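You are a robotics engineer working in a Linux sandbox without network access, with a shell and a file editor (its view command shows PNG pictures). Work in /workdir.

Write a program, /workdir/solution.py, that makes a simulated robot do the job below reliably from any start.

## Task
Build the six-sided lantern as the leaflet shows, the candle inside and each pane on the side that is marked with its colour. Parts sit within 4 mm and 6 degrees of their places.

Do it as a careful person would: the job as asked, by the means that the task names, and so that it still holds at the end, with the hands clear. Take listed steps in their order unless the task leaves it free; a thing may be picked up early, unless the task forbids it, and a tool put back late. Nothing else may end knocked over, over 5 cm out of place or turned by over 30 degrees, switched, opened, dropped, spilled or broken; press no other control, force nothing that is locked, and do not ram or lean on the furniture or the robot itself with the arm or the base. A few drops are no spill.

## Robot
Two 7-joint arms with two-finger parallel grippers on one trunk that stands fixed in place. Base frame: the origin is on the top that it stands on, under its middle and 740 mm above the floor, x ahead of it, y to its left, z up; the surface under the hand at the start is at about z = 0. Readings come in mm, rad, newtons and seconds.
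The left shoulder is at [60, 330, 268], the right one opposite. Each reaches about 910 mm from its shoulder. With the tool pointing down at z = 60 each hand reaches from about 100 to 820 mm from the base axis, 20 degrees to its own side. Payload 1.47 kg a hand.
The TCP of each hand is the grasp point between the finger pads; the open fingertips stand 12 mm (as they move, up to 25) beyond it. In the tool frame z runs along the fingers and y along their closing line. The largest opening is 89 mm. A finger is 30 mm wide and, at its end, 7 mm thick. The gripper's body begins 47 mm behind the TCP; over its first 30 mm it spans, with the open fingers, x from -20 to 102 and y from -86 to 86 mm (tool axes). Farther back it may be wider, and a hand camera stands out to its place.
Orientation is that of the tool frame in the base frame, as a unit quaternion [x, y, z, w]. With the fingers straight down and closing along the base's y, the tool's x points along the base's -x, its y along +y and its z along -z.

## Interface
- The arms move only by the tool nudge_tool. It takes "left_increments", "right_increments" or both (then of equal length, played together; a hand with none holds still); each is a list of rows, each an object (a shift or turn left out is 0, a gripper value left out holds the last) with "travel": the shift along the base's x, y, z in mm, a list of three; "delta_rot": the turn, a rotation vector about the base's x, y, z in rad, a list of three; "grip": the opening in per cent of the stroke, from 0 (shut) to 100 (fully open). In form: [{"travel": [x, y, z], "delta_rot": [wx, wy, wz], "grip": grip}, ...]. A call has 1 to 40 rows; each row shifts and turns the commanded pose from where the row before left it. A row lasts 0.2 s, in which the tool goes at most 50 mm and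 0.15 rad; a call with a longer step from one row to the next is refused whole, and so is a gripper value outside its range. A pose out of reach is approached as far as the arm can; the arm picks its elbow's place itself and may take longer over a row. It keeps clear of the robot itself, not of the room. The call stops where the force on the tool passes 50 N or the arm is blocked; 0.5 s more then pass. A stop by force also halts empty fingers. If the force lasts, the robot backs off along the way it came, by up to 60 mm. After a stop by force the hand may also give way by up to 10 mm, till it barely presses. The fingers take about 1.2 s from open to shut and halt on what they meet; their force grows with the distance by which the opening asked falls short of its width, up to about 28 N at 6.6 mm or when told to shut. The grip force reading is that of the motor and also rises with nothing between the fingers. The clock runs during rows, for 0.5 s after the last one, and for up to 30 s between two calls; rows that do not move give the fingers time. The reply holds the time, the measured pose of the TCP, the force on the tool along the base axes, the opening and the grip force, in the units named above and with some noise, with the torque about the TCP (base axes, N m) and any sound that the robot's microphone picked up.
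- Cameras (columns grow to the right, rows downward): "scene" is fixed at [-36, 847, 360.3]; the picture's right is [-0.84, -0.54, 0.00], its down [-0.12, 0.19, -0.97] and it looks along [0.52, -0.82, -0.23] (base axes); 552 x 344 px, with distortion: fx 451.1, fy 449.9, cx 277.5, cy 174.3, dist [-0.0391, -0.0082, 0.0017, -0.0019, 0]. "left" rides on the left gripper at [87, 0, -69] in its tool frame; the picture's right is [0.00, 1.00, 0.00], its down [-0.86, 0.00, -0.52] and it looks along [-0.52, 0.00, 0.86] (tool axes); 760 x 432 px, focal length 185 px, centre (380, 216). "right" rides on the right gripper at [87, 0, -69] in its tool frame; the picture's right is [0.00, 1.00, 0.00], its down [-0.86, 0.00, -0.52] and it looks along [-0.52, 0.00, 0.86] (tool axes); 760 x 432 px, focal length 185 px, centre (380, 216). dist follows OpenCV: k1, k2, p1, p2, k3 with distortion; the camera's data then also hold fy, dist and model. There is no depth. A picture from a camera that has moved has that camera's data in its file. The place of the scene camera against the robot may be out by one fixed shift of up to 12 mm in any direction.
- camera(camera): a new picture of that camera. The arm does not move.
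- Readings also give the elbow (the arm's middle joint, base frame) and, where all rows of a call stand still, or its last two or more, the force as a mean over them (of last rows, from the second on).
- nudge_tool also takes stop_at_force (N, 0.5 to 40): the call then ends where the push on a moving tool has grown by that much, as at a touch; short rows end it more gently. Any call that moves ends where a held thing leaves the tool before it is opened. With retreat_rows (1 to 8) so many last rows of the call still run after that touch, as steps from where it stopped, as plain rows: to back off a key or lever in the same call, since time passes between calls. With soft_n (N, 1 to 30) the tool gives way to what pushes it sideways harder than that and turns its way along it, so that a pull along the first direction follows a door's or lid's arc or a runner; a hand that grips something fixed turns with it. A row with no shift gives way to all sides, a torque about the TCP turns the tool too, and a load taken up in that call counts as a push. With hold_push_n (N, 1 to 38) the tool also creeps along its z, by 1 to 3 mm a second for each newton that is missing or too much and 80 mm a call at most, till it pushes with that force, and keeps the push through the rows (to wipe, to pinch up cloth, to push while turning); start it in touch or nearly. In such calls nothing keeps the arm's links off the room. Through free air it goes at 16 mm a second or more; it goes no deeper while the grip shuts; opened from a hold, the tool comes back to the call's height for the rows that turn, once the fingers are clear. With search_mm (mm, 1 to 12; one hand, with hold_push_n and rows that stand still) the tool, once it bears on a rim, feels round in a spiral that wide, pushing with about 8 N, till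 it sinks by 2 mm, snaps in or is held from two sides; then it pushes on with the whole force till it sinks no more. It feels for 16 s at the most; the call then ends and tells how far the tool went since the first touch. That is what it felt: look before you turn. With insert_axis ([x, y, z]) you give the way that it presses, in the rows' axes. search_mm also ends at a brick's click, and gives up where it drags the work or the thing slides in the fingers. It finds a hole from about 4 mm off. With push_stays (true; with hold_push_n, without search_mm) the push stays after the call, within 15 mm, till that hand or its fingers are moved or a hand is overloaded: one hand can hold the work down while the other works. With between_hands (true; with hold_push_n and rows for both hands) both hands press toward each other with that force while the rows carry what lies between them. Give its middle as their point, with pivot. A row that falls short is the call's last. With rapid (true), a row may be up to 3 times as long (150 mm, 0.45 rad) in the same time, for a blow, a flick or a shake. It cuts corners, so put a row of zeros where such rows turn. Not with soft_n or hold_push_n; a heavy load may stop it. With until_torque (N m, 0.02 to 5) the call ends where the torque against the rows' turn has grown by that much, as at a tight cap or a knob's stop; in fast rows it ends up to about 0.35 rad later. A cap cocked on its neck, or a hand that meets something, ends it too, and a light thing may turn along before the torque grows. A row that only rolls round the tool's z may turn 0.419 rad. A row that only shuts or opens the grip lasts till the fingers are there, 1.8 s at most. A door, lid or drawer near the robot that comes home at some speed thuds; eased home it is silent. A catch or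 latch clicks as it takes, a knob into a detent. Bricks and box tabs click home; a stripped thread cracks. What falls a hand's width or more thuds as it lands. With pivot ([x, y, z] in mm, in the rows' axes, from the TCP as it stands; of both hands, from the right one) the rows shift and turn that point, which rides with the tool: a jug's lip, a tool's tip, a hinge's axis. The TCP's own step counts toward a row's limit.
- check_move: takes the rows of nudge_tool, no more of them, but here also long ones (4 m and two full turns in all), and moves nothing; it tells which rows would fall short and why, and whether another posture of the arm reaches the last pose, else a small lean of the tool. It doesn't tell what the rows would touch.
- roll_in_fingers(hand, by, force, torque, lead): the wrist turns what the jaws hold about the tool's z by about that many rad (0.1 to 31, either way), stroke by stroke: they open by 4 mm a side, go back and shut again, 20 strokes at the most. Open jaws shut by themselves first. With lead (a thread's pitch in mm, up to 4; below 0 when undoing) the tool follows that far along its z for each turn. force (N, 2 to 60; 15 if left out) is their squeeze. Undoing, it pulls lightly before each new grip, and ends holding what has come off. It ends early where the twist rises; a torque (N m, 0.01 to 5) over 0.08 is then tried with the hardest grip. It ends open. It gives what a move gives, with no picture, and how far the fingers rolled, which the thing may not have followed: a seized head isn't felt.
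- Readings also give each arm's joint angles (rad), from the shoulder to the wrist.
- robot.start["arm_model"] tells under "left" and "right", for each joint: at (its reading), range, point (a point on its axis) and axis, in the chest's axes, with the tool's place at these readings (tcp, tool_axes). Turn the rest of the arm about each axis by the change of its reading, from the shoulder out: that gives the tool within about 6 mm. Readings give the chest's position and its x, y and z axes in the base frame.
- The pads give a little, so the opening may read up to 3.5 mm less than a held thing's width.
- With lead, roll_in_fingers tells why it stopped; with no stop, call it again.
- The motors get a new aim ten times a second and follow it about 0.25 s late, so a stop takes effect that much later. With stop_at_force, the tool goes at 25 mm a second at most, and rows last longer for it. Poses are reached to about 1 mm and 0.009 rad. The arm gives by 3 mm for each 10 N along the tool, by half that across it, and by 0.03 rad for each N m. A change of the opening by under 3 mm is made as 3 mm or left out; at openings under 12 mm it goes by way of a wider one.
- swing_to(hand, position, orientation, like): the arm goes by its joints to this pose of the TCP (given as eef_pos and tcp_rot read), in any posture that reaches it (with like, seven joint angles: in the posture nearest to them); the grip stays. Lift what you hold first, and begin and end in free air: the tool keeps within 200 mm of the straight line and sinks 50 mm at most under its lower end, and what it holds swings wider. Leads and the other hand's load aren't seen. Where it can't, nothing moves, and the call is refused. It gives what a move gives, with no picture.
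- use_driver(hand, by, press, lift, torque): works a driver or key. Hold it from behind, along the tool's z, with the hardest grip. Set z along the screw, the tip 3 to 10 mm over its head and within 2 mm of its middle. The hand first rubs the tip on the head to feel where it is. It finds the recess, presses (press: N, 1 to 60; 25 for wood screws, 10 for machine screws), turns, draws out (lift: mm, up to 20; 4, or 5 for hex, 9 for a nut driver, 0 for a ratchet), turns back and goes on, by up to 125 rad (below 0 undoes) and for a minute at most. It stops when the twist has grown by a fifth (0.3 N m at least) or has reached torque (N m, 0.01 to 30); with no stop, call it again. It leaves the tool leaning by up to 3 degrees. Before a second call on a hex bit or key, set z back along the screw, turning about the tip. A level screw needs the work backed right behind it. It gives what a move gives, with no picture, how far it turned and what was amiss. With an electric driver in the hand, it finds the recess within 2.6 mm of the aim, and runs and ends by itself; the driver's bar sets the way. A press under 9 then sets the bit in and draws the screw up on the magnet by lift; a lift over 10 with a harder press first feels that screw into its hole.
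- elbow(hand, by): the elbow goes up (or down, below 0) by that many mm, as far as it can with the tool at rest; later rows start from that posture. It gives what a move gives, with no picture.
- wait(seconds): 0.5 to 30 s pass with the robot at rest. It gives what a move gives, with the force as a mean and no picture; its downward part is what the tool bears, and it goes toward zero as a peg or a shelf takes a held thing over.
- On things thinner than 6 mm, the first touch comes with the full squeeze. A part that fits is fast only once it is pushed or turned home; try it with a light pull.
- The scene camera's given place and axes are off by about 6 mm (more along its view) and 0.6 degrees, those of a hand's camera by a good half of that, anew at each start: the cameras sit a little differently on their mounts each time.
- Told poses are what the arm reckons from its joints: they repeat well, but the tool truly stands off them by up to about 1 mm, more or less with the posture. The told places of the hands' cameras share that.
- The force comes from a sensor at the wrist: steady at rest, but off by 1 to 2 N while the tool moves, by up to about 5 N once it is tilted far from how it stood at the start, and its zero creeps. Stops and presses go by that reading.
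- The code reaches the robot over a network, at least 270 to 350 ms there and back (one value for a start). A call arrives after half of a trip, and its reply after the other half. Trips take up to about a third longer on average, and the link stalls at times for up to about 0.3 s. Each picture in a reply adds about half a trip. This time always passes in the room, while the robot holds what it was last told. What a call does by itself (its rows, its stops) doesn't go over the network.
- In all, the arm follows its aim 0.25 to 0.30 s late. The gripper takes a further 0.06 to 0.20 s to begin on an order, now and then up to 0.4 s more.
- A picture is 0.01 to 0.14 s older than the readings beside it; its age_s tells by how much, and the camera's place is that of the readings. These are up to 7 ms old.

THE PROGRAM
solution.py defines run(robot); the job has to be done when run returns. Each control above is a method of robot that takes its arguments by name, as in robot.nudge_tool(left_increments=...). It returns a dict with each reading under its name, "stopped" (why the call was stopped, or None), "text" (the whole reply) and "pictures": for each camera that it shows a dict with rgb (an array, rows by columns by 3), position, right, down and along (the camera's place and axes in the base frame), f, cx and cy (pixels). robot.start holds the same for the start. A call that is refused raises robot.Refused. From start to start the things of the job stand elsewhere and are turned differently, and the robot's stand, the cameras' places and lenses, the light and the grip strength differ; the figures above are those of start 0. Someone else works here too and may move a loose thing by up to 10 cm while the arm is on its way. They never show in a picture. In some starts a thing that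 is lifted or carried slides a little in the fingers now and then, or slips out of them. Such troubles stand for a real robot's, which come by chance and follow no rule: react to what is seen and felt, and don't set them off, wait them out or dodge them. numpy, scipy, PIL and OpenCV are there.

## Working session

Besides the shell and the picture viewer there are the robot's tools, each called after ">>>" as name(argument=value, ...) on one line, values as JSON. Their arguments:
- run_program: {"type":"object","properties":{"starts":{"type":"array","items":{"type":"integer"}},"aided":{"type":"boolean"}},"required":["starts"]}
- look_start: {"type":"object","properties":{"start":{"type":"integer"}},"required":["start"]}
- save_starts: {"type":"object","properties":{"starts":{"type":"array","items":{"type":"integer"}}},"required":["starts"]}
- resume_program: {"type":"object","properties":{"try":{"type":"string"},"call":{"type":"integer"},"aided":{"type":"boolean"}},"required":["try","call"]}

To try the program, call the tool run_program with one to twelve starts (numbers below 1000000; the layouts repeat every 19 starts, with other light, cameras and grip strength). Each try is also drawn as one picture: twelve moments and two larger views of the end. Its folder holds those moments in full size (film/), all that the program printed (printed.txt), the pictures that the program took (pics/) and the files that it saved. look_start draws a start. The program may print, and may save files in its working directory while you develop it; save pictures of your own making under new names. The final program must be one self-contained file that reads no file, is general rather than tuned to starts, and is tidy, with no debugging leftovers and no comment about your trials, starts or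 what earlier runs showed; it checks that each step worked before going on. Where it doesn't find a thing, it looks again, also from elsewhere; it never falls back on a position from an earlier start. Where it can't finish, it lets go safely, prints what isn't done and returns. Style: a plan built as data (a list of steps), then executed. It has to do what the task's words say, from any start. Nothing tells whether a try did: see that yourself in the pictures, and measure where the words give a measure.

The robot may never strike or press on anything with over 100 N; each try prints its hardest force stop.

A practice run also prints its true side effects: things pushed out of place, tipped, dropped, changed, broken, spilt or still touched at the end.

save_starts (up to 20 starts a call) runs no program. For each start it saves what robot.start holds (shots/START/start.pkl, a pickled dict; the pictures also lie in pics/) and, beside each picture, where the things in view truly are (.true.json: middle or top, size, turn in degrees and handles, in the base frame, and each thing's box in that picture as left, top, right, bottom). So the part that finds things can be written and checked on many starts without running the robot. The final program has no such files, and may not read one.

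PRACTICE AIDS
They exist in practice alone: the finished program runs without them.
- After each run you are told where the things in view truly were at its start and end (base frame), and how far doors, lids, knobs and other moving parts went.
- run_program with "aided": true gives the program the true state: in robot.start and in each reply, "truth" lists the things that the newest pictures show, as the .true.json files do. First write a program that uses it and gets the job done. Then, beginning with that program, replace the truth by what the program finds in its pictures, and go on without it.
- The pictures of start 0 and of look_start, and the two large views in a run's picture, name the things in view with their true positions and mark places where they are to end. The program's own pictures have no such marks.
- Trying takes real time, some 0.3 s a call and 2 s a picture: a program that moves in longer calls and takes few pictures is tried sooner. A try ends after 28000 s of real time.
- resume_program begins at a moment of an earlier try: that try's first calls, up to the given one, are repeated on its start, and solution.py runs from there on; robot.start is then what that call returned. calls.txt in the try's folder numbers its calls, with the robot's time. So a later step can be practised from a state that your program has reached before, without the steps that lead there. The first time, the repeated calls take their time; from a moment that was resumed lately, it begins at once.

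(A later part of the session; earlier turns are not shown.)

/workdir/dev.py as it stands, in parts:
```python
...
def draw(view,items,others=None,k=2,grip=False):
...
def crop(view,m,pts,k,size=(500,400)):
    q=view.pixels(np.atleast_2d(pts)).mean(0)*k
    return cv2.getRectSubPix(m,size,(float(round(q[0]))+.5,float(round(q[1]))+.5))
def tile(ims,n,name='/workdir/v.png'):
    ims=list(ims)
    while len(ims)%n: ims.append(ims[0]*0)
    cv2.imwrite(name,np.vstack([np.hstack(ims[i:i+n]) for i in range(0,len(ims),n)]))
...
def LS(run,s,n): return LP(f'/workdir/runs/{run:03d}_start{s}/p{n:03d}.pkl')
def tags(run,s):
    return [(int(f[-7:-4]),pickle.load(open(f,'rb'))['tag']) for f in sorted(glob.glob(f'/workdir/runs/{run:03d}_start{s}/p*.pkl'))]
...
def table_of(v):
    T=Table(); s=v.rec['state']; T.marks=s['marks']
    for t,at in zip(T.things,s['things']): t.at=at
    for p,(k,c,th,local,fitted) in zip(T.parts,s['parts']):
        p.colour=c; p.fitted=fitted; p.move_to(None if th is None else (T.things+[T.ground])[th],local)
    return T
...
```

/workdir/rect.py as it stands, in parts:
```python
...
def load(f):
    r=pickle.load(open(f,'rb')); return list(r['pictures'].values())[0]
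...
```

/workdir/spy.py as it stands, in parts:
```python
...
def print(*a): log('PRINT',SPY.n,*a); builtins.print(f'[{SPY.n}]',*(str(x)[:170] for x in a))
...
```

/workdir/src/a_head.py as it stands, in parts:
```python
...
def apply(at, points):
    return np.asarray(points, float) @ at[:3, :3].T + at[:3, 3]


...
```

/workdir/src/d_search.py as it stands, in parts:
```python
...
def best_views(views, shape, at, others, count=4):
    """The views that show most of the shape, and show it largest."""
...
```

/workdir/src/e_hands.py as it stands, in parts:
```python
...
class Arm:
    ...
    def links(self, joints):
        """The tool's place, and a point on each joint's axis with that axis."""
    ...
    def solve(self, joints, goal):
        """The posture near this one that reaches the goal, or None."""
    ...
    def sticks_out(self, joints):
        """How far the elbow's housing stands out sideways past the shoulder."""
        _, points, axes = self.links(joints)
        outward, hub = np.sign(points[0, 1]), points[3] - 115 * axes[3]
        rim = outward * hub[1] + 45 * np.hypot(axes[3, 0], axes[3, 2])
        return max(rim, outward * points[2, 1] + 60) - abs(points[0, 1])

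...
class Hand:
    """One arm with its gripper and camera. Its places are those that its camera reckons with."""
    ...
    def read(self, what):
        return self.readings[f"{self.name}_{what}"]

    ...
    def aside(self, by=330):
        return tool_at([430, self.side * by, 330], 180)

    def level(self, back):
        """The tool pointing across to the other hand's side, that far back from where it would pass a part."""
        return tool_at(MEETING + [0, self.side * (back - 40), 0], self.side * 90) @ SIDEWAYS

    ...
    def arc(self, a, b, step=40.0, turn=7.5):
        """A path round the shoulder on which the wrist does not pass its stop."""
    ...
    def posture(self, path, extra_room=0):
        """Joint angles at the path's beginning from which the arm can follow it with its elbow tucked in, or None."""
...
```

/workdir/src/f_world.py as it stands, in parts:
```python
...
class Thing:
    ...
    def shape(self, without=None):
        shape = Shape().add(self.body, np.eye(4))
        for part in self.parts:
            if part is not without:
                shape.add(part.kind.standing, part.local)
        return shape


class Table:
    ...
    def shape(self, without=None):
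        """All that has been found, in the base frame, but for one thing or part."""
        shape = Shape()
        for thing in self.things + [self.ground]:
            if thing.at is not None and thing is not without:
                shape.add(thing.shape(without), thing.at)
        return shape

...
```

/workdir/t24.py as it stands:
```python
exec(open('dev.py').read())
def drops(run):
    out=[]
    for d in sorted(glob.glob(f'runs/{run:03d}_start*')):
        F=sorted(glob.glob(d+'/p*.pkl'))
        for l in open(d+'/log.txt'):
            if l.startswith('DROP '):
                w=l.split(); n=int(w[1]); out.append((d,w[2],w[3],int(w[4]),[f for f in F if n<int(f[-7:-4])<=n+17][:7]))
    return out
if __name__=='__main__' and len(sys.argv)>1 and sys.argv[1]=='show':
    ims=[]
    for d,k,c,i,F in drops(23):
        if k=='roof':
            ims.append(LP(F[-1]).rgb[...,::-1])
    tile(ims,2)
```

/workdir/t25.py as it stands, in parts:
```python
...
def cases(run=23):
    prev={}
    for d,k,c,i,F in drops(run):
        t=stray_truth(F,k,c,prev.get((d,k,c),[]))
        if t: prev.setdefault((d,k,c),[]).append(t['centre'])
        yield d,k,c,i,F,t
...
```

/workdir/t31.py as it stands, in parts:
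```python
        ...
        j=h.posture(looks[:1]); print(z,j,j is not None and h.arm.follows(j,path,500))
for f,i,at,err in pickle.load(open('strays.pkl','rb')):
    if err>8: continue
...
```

```bash
cd /workdir && head -22 runs/024_start0/printed.txt | cut -c1-200; echo; head -8 runs/024_start4/printed.txt | cut -c1-200; echo; head -14 runs/024_start7/printed.txt | cut -c1-200; grep -n "close\|stray" runs/024_start7/log.txt | sed -n 9,30p | cut -c1-190; grep -n "822\|821\|820" runs/024_start0/calls.txt | cut -c1-300
```

```text
[43] stopped follow<travel<inspect<put<advance stopped in row 13 (right hand): the arm was blocked (forearm on someth [445.7, -187.9, 298.2]
[43] LEANT follow<travel<inspect<put<advance
[43] candle: the right arm did not get there (stopped in row 13 (right hand): the arm was blocked (forearm on something outside); the commanded pose is now the measured one)
[66] FOUND ('candle', '[223.  69.  34.] err [-0.1 -1.5  0. ] lean 0.0/0 yaw 0/-107') 
[117] stopped follow<travel<inspect<put<advance stopped in row 13 (right hand): the arm was blocked (forearm on someth [447.4, -191.9, 298.5]
[117] LEANT follow<travel<inspect<put<advance
[117] post: the right arm did not get there (stopped in row 13 (right hand): the arm was blocked (forearm on something outside); the commanded pose is now the measured one)
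[118] stopped follow<travel<offer<put<put<put_back stopped in row 8 (left hand): the held thing left the tool; the comman [320.7, 252.7, 289.7]
[118] SOUND ['heard: thud']
[125] NOT SITTING post
[133] NOT SITTING post
[133] FOUND ('table', '[380. 160.  21.] err [-0.8 -0.8  1.1] lean 76.0/77 yaw 16/-9') 
[155] TWO SIDES post s0.73 [ 0.  -0.6 -3.1 -0.5 -0.   0. ] [420. -58. 253.] err [-0.4 -1.7 -3.8] lean 0.4/1 yaw -18/-56
[206] SOUND ['heard: thud']
[207] post: INJECTED DROP
[214] NOT SITTING post
[222] NOT SITTING post
[222] FOUND ('table', '[385.  74.  31.] err [-0.4 -0.9  0.4] lean 89.7/90 yaw -143/36') 
[244] TWO SIDES post s0.88 [-1.1  1.5 -2.2  0.4  0.3  0. ] [420. -54. 293.] err [-0.2 -1.1 -1.8] lean 0.5/1 yaw 145/-79
[320] stopped follow<travel<offer<put<put stopped in row 15 (left hand): the held thing left the tool; the comma [360.8, 95.2, 279.6]
[320] SOUND ['heard: thud']
[320] post: the left arm did not get there (stopped in row 15 (left hand): the held thing left the tool; the commanded pose is now the measured one)

[48] stopped follow<travel<inspect<put<advance stopped in row 14 (right hand): the arm was blocked (forearm on someth [445.2, -190.8, 295.5]
[48] LEANT follow<travel<inspect<put<advance
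[48] candle: the right arm did not get there (stopped in row 14 (right hand): the arm was blocked (forearm on something outside); the commanded pose is now the measured one)
[69] FOUND ('candle', '[202. 140.  34.] err [-0.7  1.6  0. ] lean 0.0/0 yaw 0/-71') 
[114] stopped follow<travel<inspect<put<advance stopped in row 14 (right hand): the arm was blocked (forearm on someth [445.5, -190.2, 298.8]
[114] LEANT follow<travel<inspect<put<advance
[114] post: the right arm did not get there (stopped in row 14 (right hand): the arm was blocked (forearm on something outside); the commanded pose is now the measured one)
[130] FOUND ('post holder', '[286. 320.  70.] err [0.6 0.8 0. ] lean 0.0/0 yaw -90/-90') 

[52] TWO SIDES candle s0.72 [ 0.3 -0.6 -0.6 -1.9 -2.5  0. ] [419.  54. 302.] err [-1.8  0.1  0.5] lean 3.1/0 yaw 45/118
[78] stopped follow<travel<inspect<put<advance stopped in row 11 (left hand): the held thing left the tool; the comma [420.3, 54.5, 309.7]
[78] SOUND ['heard: thud']
[78] post: the left arm did not get there (stopped in row 11 (left hand): the held thing left the tool; the commanded pose is now the measured one)
[85] NOT SITTING post
[93] NOT SITTING post
[93] FOUND ('table', '[464.  34.   9.] err [-1.1  2.   0.2] lean 89.1/90 yaw 26/-152') 
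[115] TWO SIDES post s0.66 [-1.1 -0.5  0.2 -0.6 -0.1 -0. ] [420. -56. 276.] err [-0.2  1.7 -0.5] lean 0.6/0 yaw -58/-92
[167] SOUND ['heard: thud']
[168] post: INJECTED DROP
[175] FOUND ('post holder', '[285. 196.  70.] err [-0.6  2.   0. ] lean 0.0/0 yaw -107/-107') 
[353] TWO SIDES pane s0.88 [-0.7 -0.3 -3.1 -0.1 -0.3  0.3] [421. -55. 271.] err [-0.4  1.  -3.2] lean 0.7/0 yaw -180/0
[386] SOUND ['heard: thud']
[387] green pane: INJECTED DROP
53:[133 263s]   close True opening 17.5 miss [-0.6  0.5 -0.1  0.2  0.3  0.1] force [0.3, 0.3, 0.1]
64:[164 319s]   close True opening 18.0 miss [-0.2 -0.2  0.4 -0.1 -0.3  0.3] force [0.0, -0.2, -0.1]
73:[188 361s]   close True opening 18.0 miss [-0.3  0.1 -0.2 -0.3 -0.2  0. ] force [0.1, 0.2, -0.1]
84:[219 417s]   close True opening 17.5 miss [ 0.3  0.  -0.   0.1 -0.2  0.3] force [0.1, 0.3, -0.2]
95:[252 475s]   close True opening 17.5 miss [-0.5 -0.3  0.4 -0.1 -0.   0.3] force [0.3, 0.1, -0.2]
106:[283 532s]   close True opening 18.0 miss [-0.5  0.   0.  -0.  -0.1  0.1] force [0.0, -0.1, -0.2]
117:[315 589s]   close True opening 17.5 miss [ 0.1  0.1 -0.2  0.  -0.1  0.1] force [0.1, 0.2, -0.2]
128:[344 646s]   close True opening 4.1 miss [-0.1  0.2 -0.1 -0.1  0.2 -0.1] force [0.0, 0.2, -0.3]
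141:[383 726s]   close True opening 4.1 miss [-0.3 -0.1  0.   0.   0.   0.2] force [0.2, -0.1, -0.4]
152:[406 770s]   stray True s0.92 n25 [ 393. -249.   67.] err [-1.1  2.   2.5] lean 36.1/35 yaw -61/-62
153:[408 772s]   stray True s0.95 n22 [ 393. -249.   68.] err [-1.   2.1  2.7] lean 35.9/35 yaw -61/-62
154:[411 779s]   close False opening 22.1 miss [ -0.1   0.1 -77.9  -0.1   0.1  -0.1] force [-0.5, -0.2, -0.8]
164:[430 818s]   stray True s0.70 n70 [ 393. -249.   76.] err [2.5 4.2 9.1] lean 33.0/31 yaw -62/-61
165:[432 820s]   stray True s0.77 n47 [ 393. -249.   76.] err [2.5 4.2 8.8] lean 33.2/31 yaw -63/-61
166:[435 827s]   close False opening 22.1 miss [ -0.2   0.4 -69.4   0.   -0.   -0.2] force [-0.2, 0.1, -0.8]
176:[454 862s]   stray True s0.59 n41 [ 387. -253.   71.] err [-1.2  2.5  2.7] lean 28.9/27 yaw -61/-61
177:[456 865s]   stray True s0.76 n38 [ 385. -254.   67.] err [-3.   1.5 -1.2] lean 28.7/27 yaw -61/-61
178:[459 871s]   close False opening 22.1 miss [ -0.7  -0.4 -84.4  -0.3  -0.1   0. ] force [0.0, 0.1, -0.8]
188:[478 907s]   stray True s0.65 n40 [ 383. -255.   69.] err [-1.3  1.4  1.4] lean 27.2/26 yaw 119/-61
189:[480 909s]   stray True s0.98 n43 [ 382. -255.   66.] err [-2.1  1.1 -1.8] lean 26.6/26 yaw 119/-61
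190:[483 916s]   close False opening 22.1 miss [ -0.2   0.1 -83.7   0.1   0.2  -0.4] force [-0.1, -0.1, -0.9]
200:[502 953s]   stray True s0.72 n40 [ 377. -258.   69.] err [-1.1  2.3  0.8] lean 27.0/26 yaw -60/-60
423:423 821.4 s nudge_tool
820:820 1603.1 s nudge_tool
821:821 1604.2 s swing_to
822:822 1609.3 s nudge_tool
```

View /workdir/runs/024_start4/film.png

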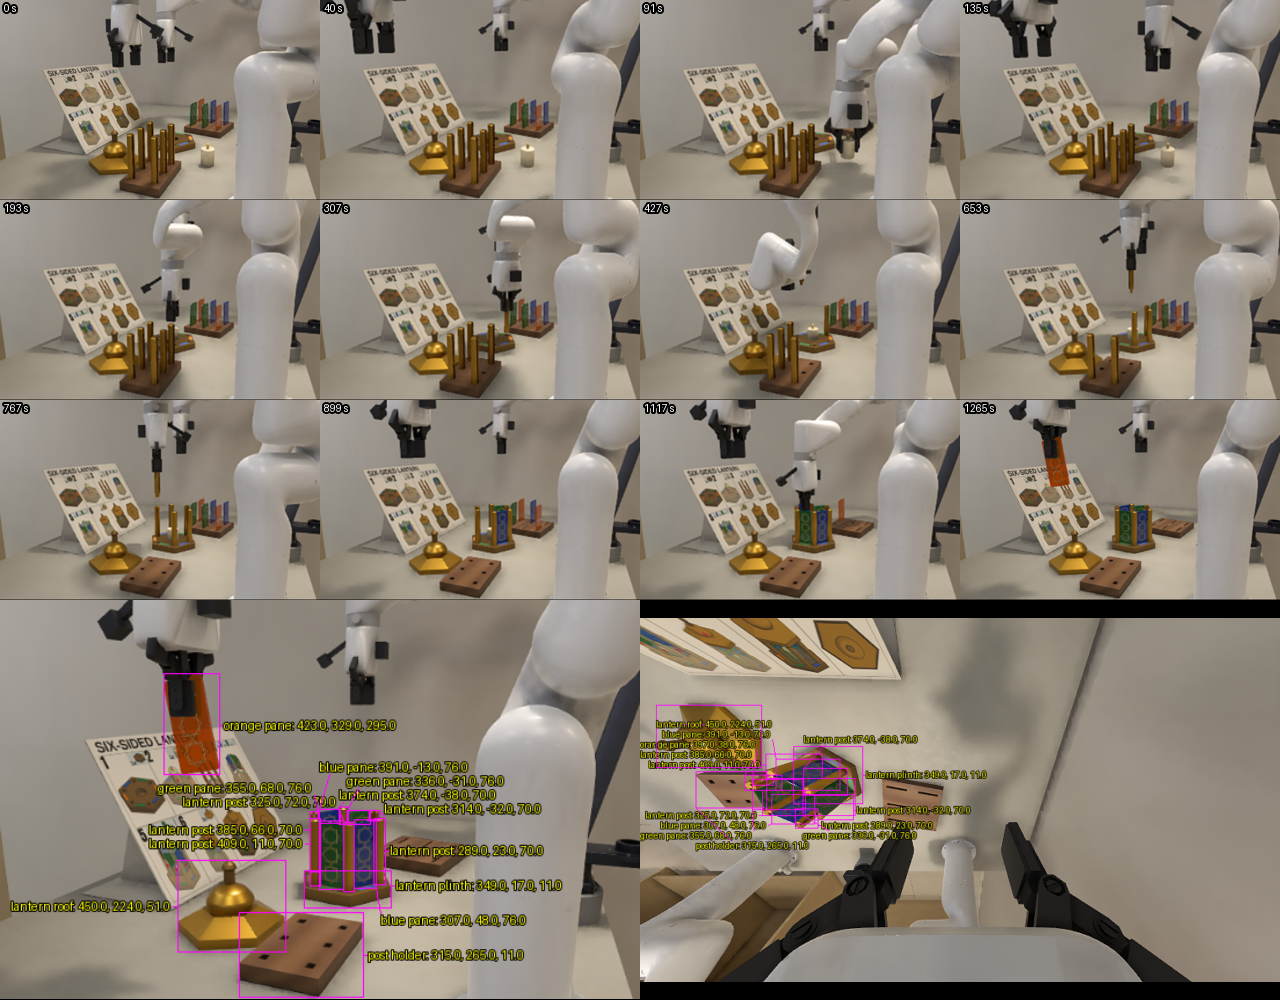

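```bash
cd /workdir && cat > t32.py <<'E'
exec(open('dev.py').read())
run,s=int(sys.argv[1]),int(sys.argv[2]); ims=[]
for n in sys.argv[3:]:
    v=LS(run,s,int(n)); T=table_of(v); G=T.ground.parts
    m=draw(v,[(p.kind.rough,p.at) for p in G],None,2)
    c=apply(G[0].at,[0,0,54]) if G else v.tool[:3,3]*[1,1,0.2]
    ims.append(crop(v,m,c,2,(500,400)))
tile(ims,3)
E
python3 - <<'E'
exec(open('/workdir/dev.py').read())
print([t for t in tags(24,7) if 385<t[0]<440])
class R: start=pickle.load(open('/workdir/shots/0/start.pkl','rb'))
rd=dict(R.start); H=Hand(R,'left',rd),Hand(R,'right',rd)
h=H[1]
for y0,back in ((330,130),(200,110),(170,110)):
    a=h.aside(y0); path=[a]+h.arc(a,h.level(back)); j=h.posture(path,0); print(y0,j)
    for g in path[::2]+path[-1:]:
        j=h.arm.solve(j,g); t,P,A=h.arm.links(j); print(g[:3,3].round(),P[3].round(),P[5].round(),P[6].round(),'%.0f'%h.arm.sticks_out(j))
E
```

```text
[(390, 'look_round<look_for<advance'), (392, 'look_round<look_for<advance'), (394, 'look_round<look_for<advance'), (396, 'look_over<look_for<advance'), (398, 'look_over<look_for<advance'), (400, 'look_over<look_for<advance'), (402, 'look_over<look_for<advance'), (406, 'take<advance'), (408, 'take<advance'), (414, 'look_round<look_for<advance'), (416, 'look_round<look_for<advance'), (418, 'look_round<look_for<advance'), (420, 'look_over<look_for<advance'), (422, 'look_over<look_for<advance'), (424, 'look_over<look_for<advance'), (426, 'look_over<look_for<advance'), (430, 'take<advance'), (432, 'take<advance'), (438, 'look_round<look_for<advance')]
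330 [-0.8  -0.48  0.63  2.11  0.28  1.44 -0.27]
[ 430. -330.  330.] [  14. -238.  548.] [ 357. -310.  577.] [ 430. -330.  480.] 32
[ 436. -304.  321.] [ -24. -224.  533.] [ 320. -291.  551.] [ 409. -309.  468.] 17
[ 441. -277.  311.] [ -57. -228.  522.] [ 289. -284.  520.] [ 391. -296.  451.] 21
[ 444. -249.  302.] [ -79. -248.  518.] [ 269. -285.  488.] [ 377. -291.  429.] 41
[ 444. -221.  292.] [ -85. -281.  523.] [ 260. -290.  460.] [ 370. -289.  403.] 72
[ 443. -192.  283.] [ -71. -312.  535.] [ 266. -300.  437.] [ 371. -287.  373.] 102
[ 439. -163.  274.] [ -37. -331.  549.] [ 286. -317.  413.] [ 379. -283.  340.] 118
[ 433. -134.  264.] [  17. -337.  563.] [ 317. -333.  380.] [ 394. -272.  305.] 123
[ 425. -105.  255.] [  89. -334.  564.] [ 357. -339.  338.] [ 411. -253.  269.] 120
[420. -90. 250.] [ 127. -330.  558.] [ 378. -337.  314.] [ 420. -240.  250.] 116
200 [-0.76 -0.51  0.86  2.03  0.38  1.47 -0.01]
[ 430. -200.  330.] [   6. -223.  540.] [ 354. -199.  577.] [ 430. -200.  480.] 16
[ 431. -185.  321.] [ -38. -214.  524.] [ 312. -191.  550.] [ 404. -190.  468.] 7
[ 432. -170.  311.] [ -73. -222.  511.] [ 277. -195.  517.] [ 381. -190.  451.] 15
[ 432. -155.  302.] [ -94. -247.  509.] [ 253. -207.  481.] [ 364. -197.  429.] 41
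[ 431. -140.  292.] [ -95. -286.  518.] [ 243. -220.  451.] [ 356. -208.  403.] 79
[ 430. -125.  283.] [ -75. -321.  533.] [ 250. -236.  431.] [ 357. -220.  373.] 114
[ 428. -109.  274.] [ -43. -334.  548.] [ 274. -264.  412.] [ 368. -229.  340.] 127
[425. -94. 264.] [  12. -335.  562.] [ 309. -293.  380.] [ 386. -232.  305.] 125
[422. -78. 255.] [  87. -330.  565.] [ 354. -313.  338.] [ 408. -226.  269.] 118
[420. -70. 250.] [ 127. -326.  558.] [ 378. -317.  314.] [ 420. -220.  250.] 113
170 [-0.72 -0.47  0.9   2.    0.36  1.46  0.08]
[ 430. -170.  330.] [   9. -231.  544.] [ 354. -176.  577.] [ 430. -170.  480.] 24
[ 430. -159.  321.] [ -36. -222.  528.] [ 311. -170.  549.] [ 403. -164.  468.] 15
[ 430. -147.  311.] [ -72. -231.  516.] [ 275. -178.  516.] [ 379. -167.  451.] 23
[ 429. -135.  302.] [ -93. -256.  513.] [ 251. -192.  480.] [ 362. -177.  429.] 49
[ 429. -124.  292.] [ -91. -296.  522.] [ 240. -208.  448.] [ 354. -192.  403.] 89
[ 427. -112.  283.] [ -69. -333.  536.] [ 247. -224.  430.] [ 355. -207.  373.] 127
[ 426. -100.  274.] [ -39. -345.  548.] [ 272. -254.  412.] [ 366. -220.  340.] 138
[424. -88. 264.] [  12. -342.  562.] [ 308. -288.  380.] [ 384. -227.  305.] 133
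[421. -76. 255.] [  86. -332.  565.] [ 354. -311.  338.] [ 408. -225.  269.] 120
[420. -70. 250.] [ 127. -325.  558.] [ 378. -317.  314.] [ 420. -220.  250.] 112
```

```bash
cd /workdir && python3 t32.py 24 7 390 392 394 406 408 432
```

```text
(no output)
```

View /workdir/v.png

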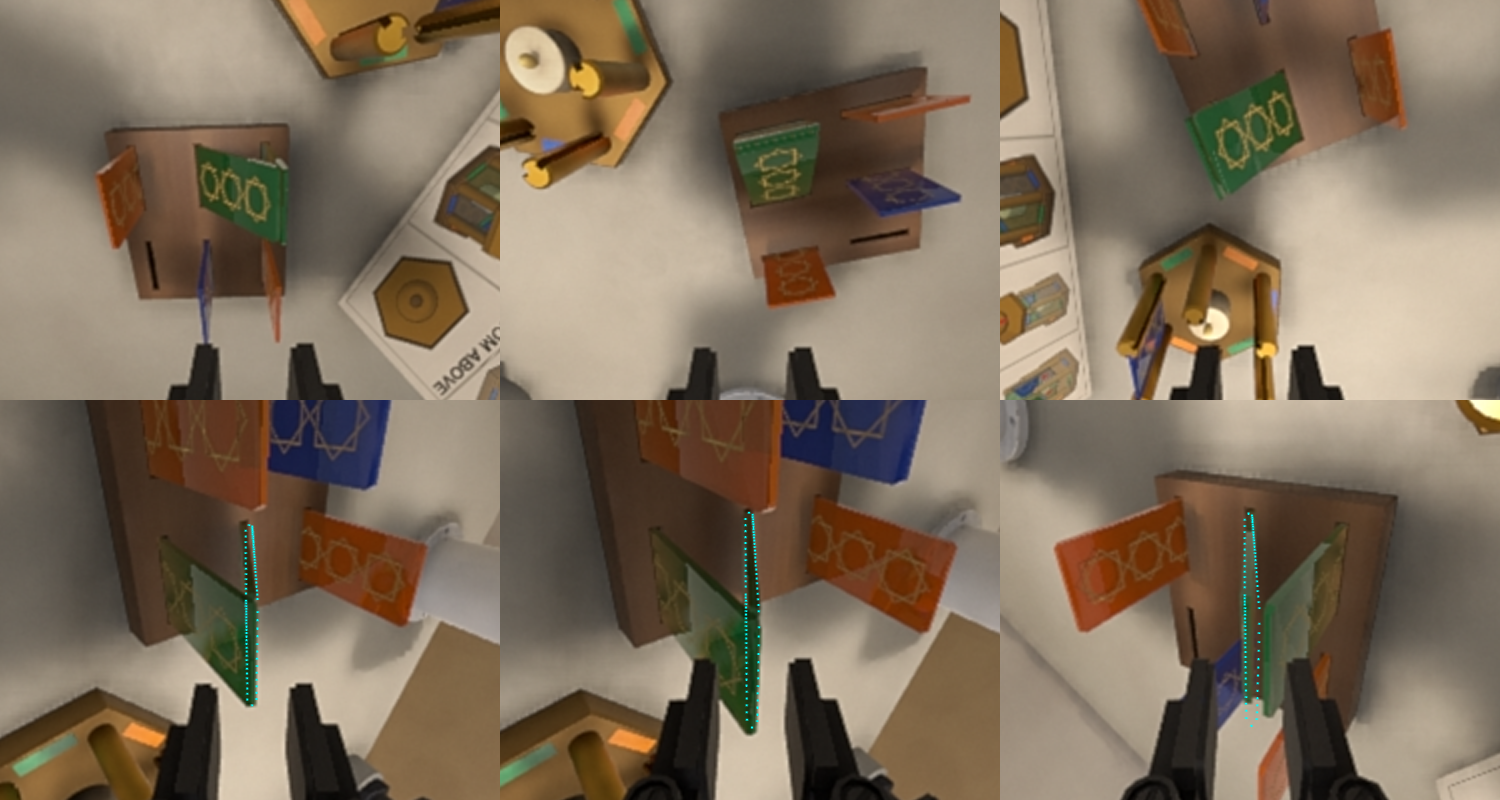

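```bash
cd /workdir && cat > t33.py <<'E'
exec(open('t25.py').read())
want="start0/p047 start0/p114 start1/p110 start4/p051 start4/p113 start6/p082 start6/p115 start6/p144 start7/p050 start7/p082 start8/p062 start8/p142 start9/p087".split()
S={f:(i,at) for f,i,at,e in pickle.load(open('strays.pkl','rb'))}
ims=[]
for d,k,c,i,F,t in cases():
    if not any(w in F[0] for w in want): continue
    V=[LP(f) for f in F]; T=table_of(V[0]); part=T.parts[i]; at=S[F[0]][1]
    v=best_views(V,part.kind.rough,at,T.shape(),1)[0]
    m=crop(v,draw(v,[(part.kind.rough,at)],T.shape(),2),apply(at,[0,0,55]),2,(360,300))
    cv2.putText(m,F[0][9:-4]+' z%d t%d'%(t['centre'][2],t['tilt']),(2,14),0,0.5,(0,0,255),1); ims.append(m)
tile(ims,4)
E
python3 t33.py
```

```text
(no output)
```

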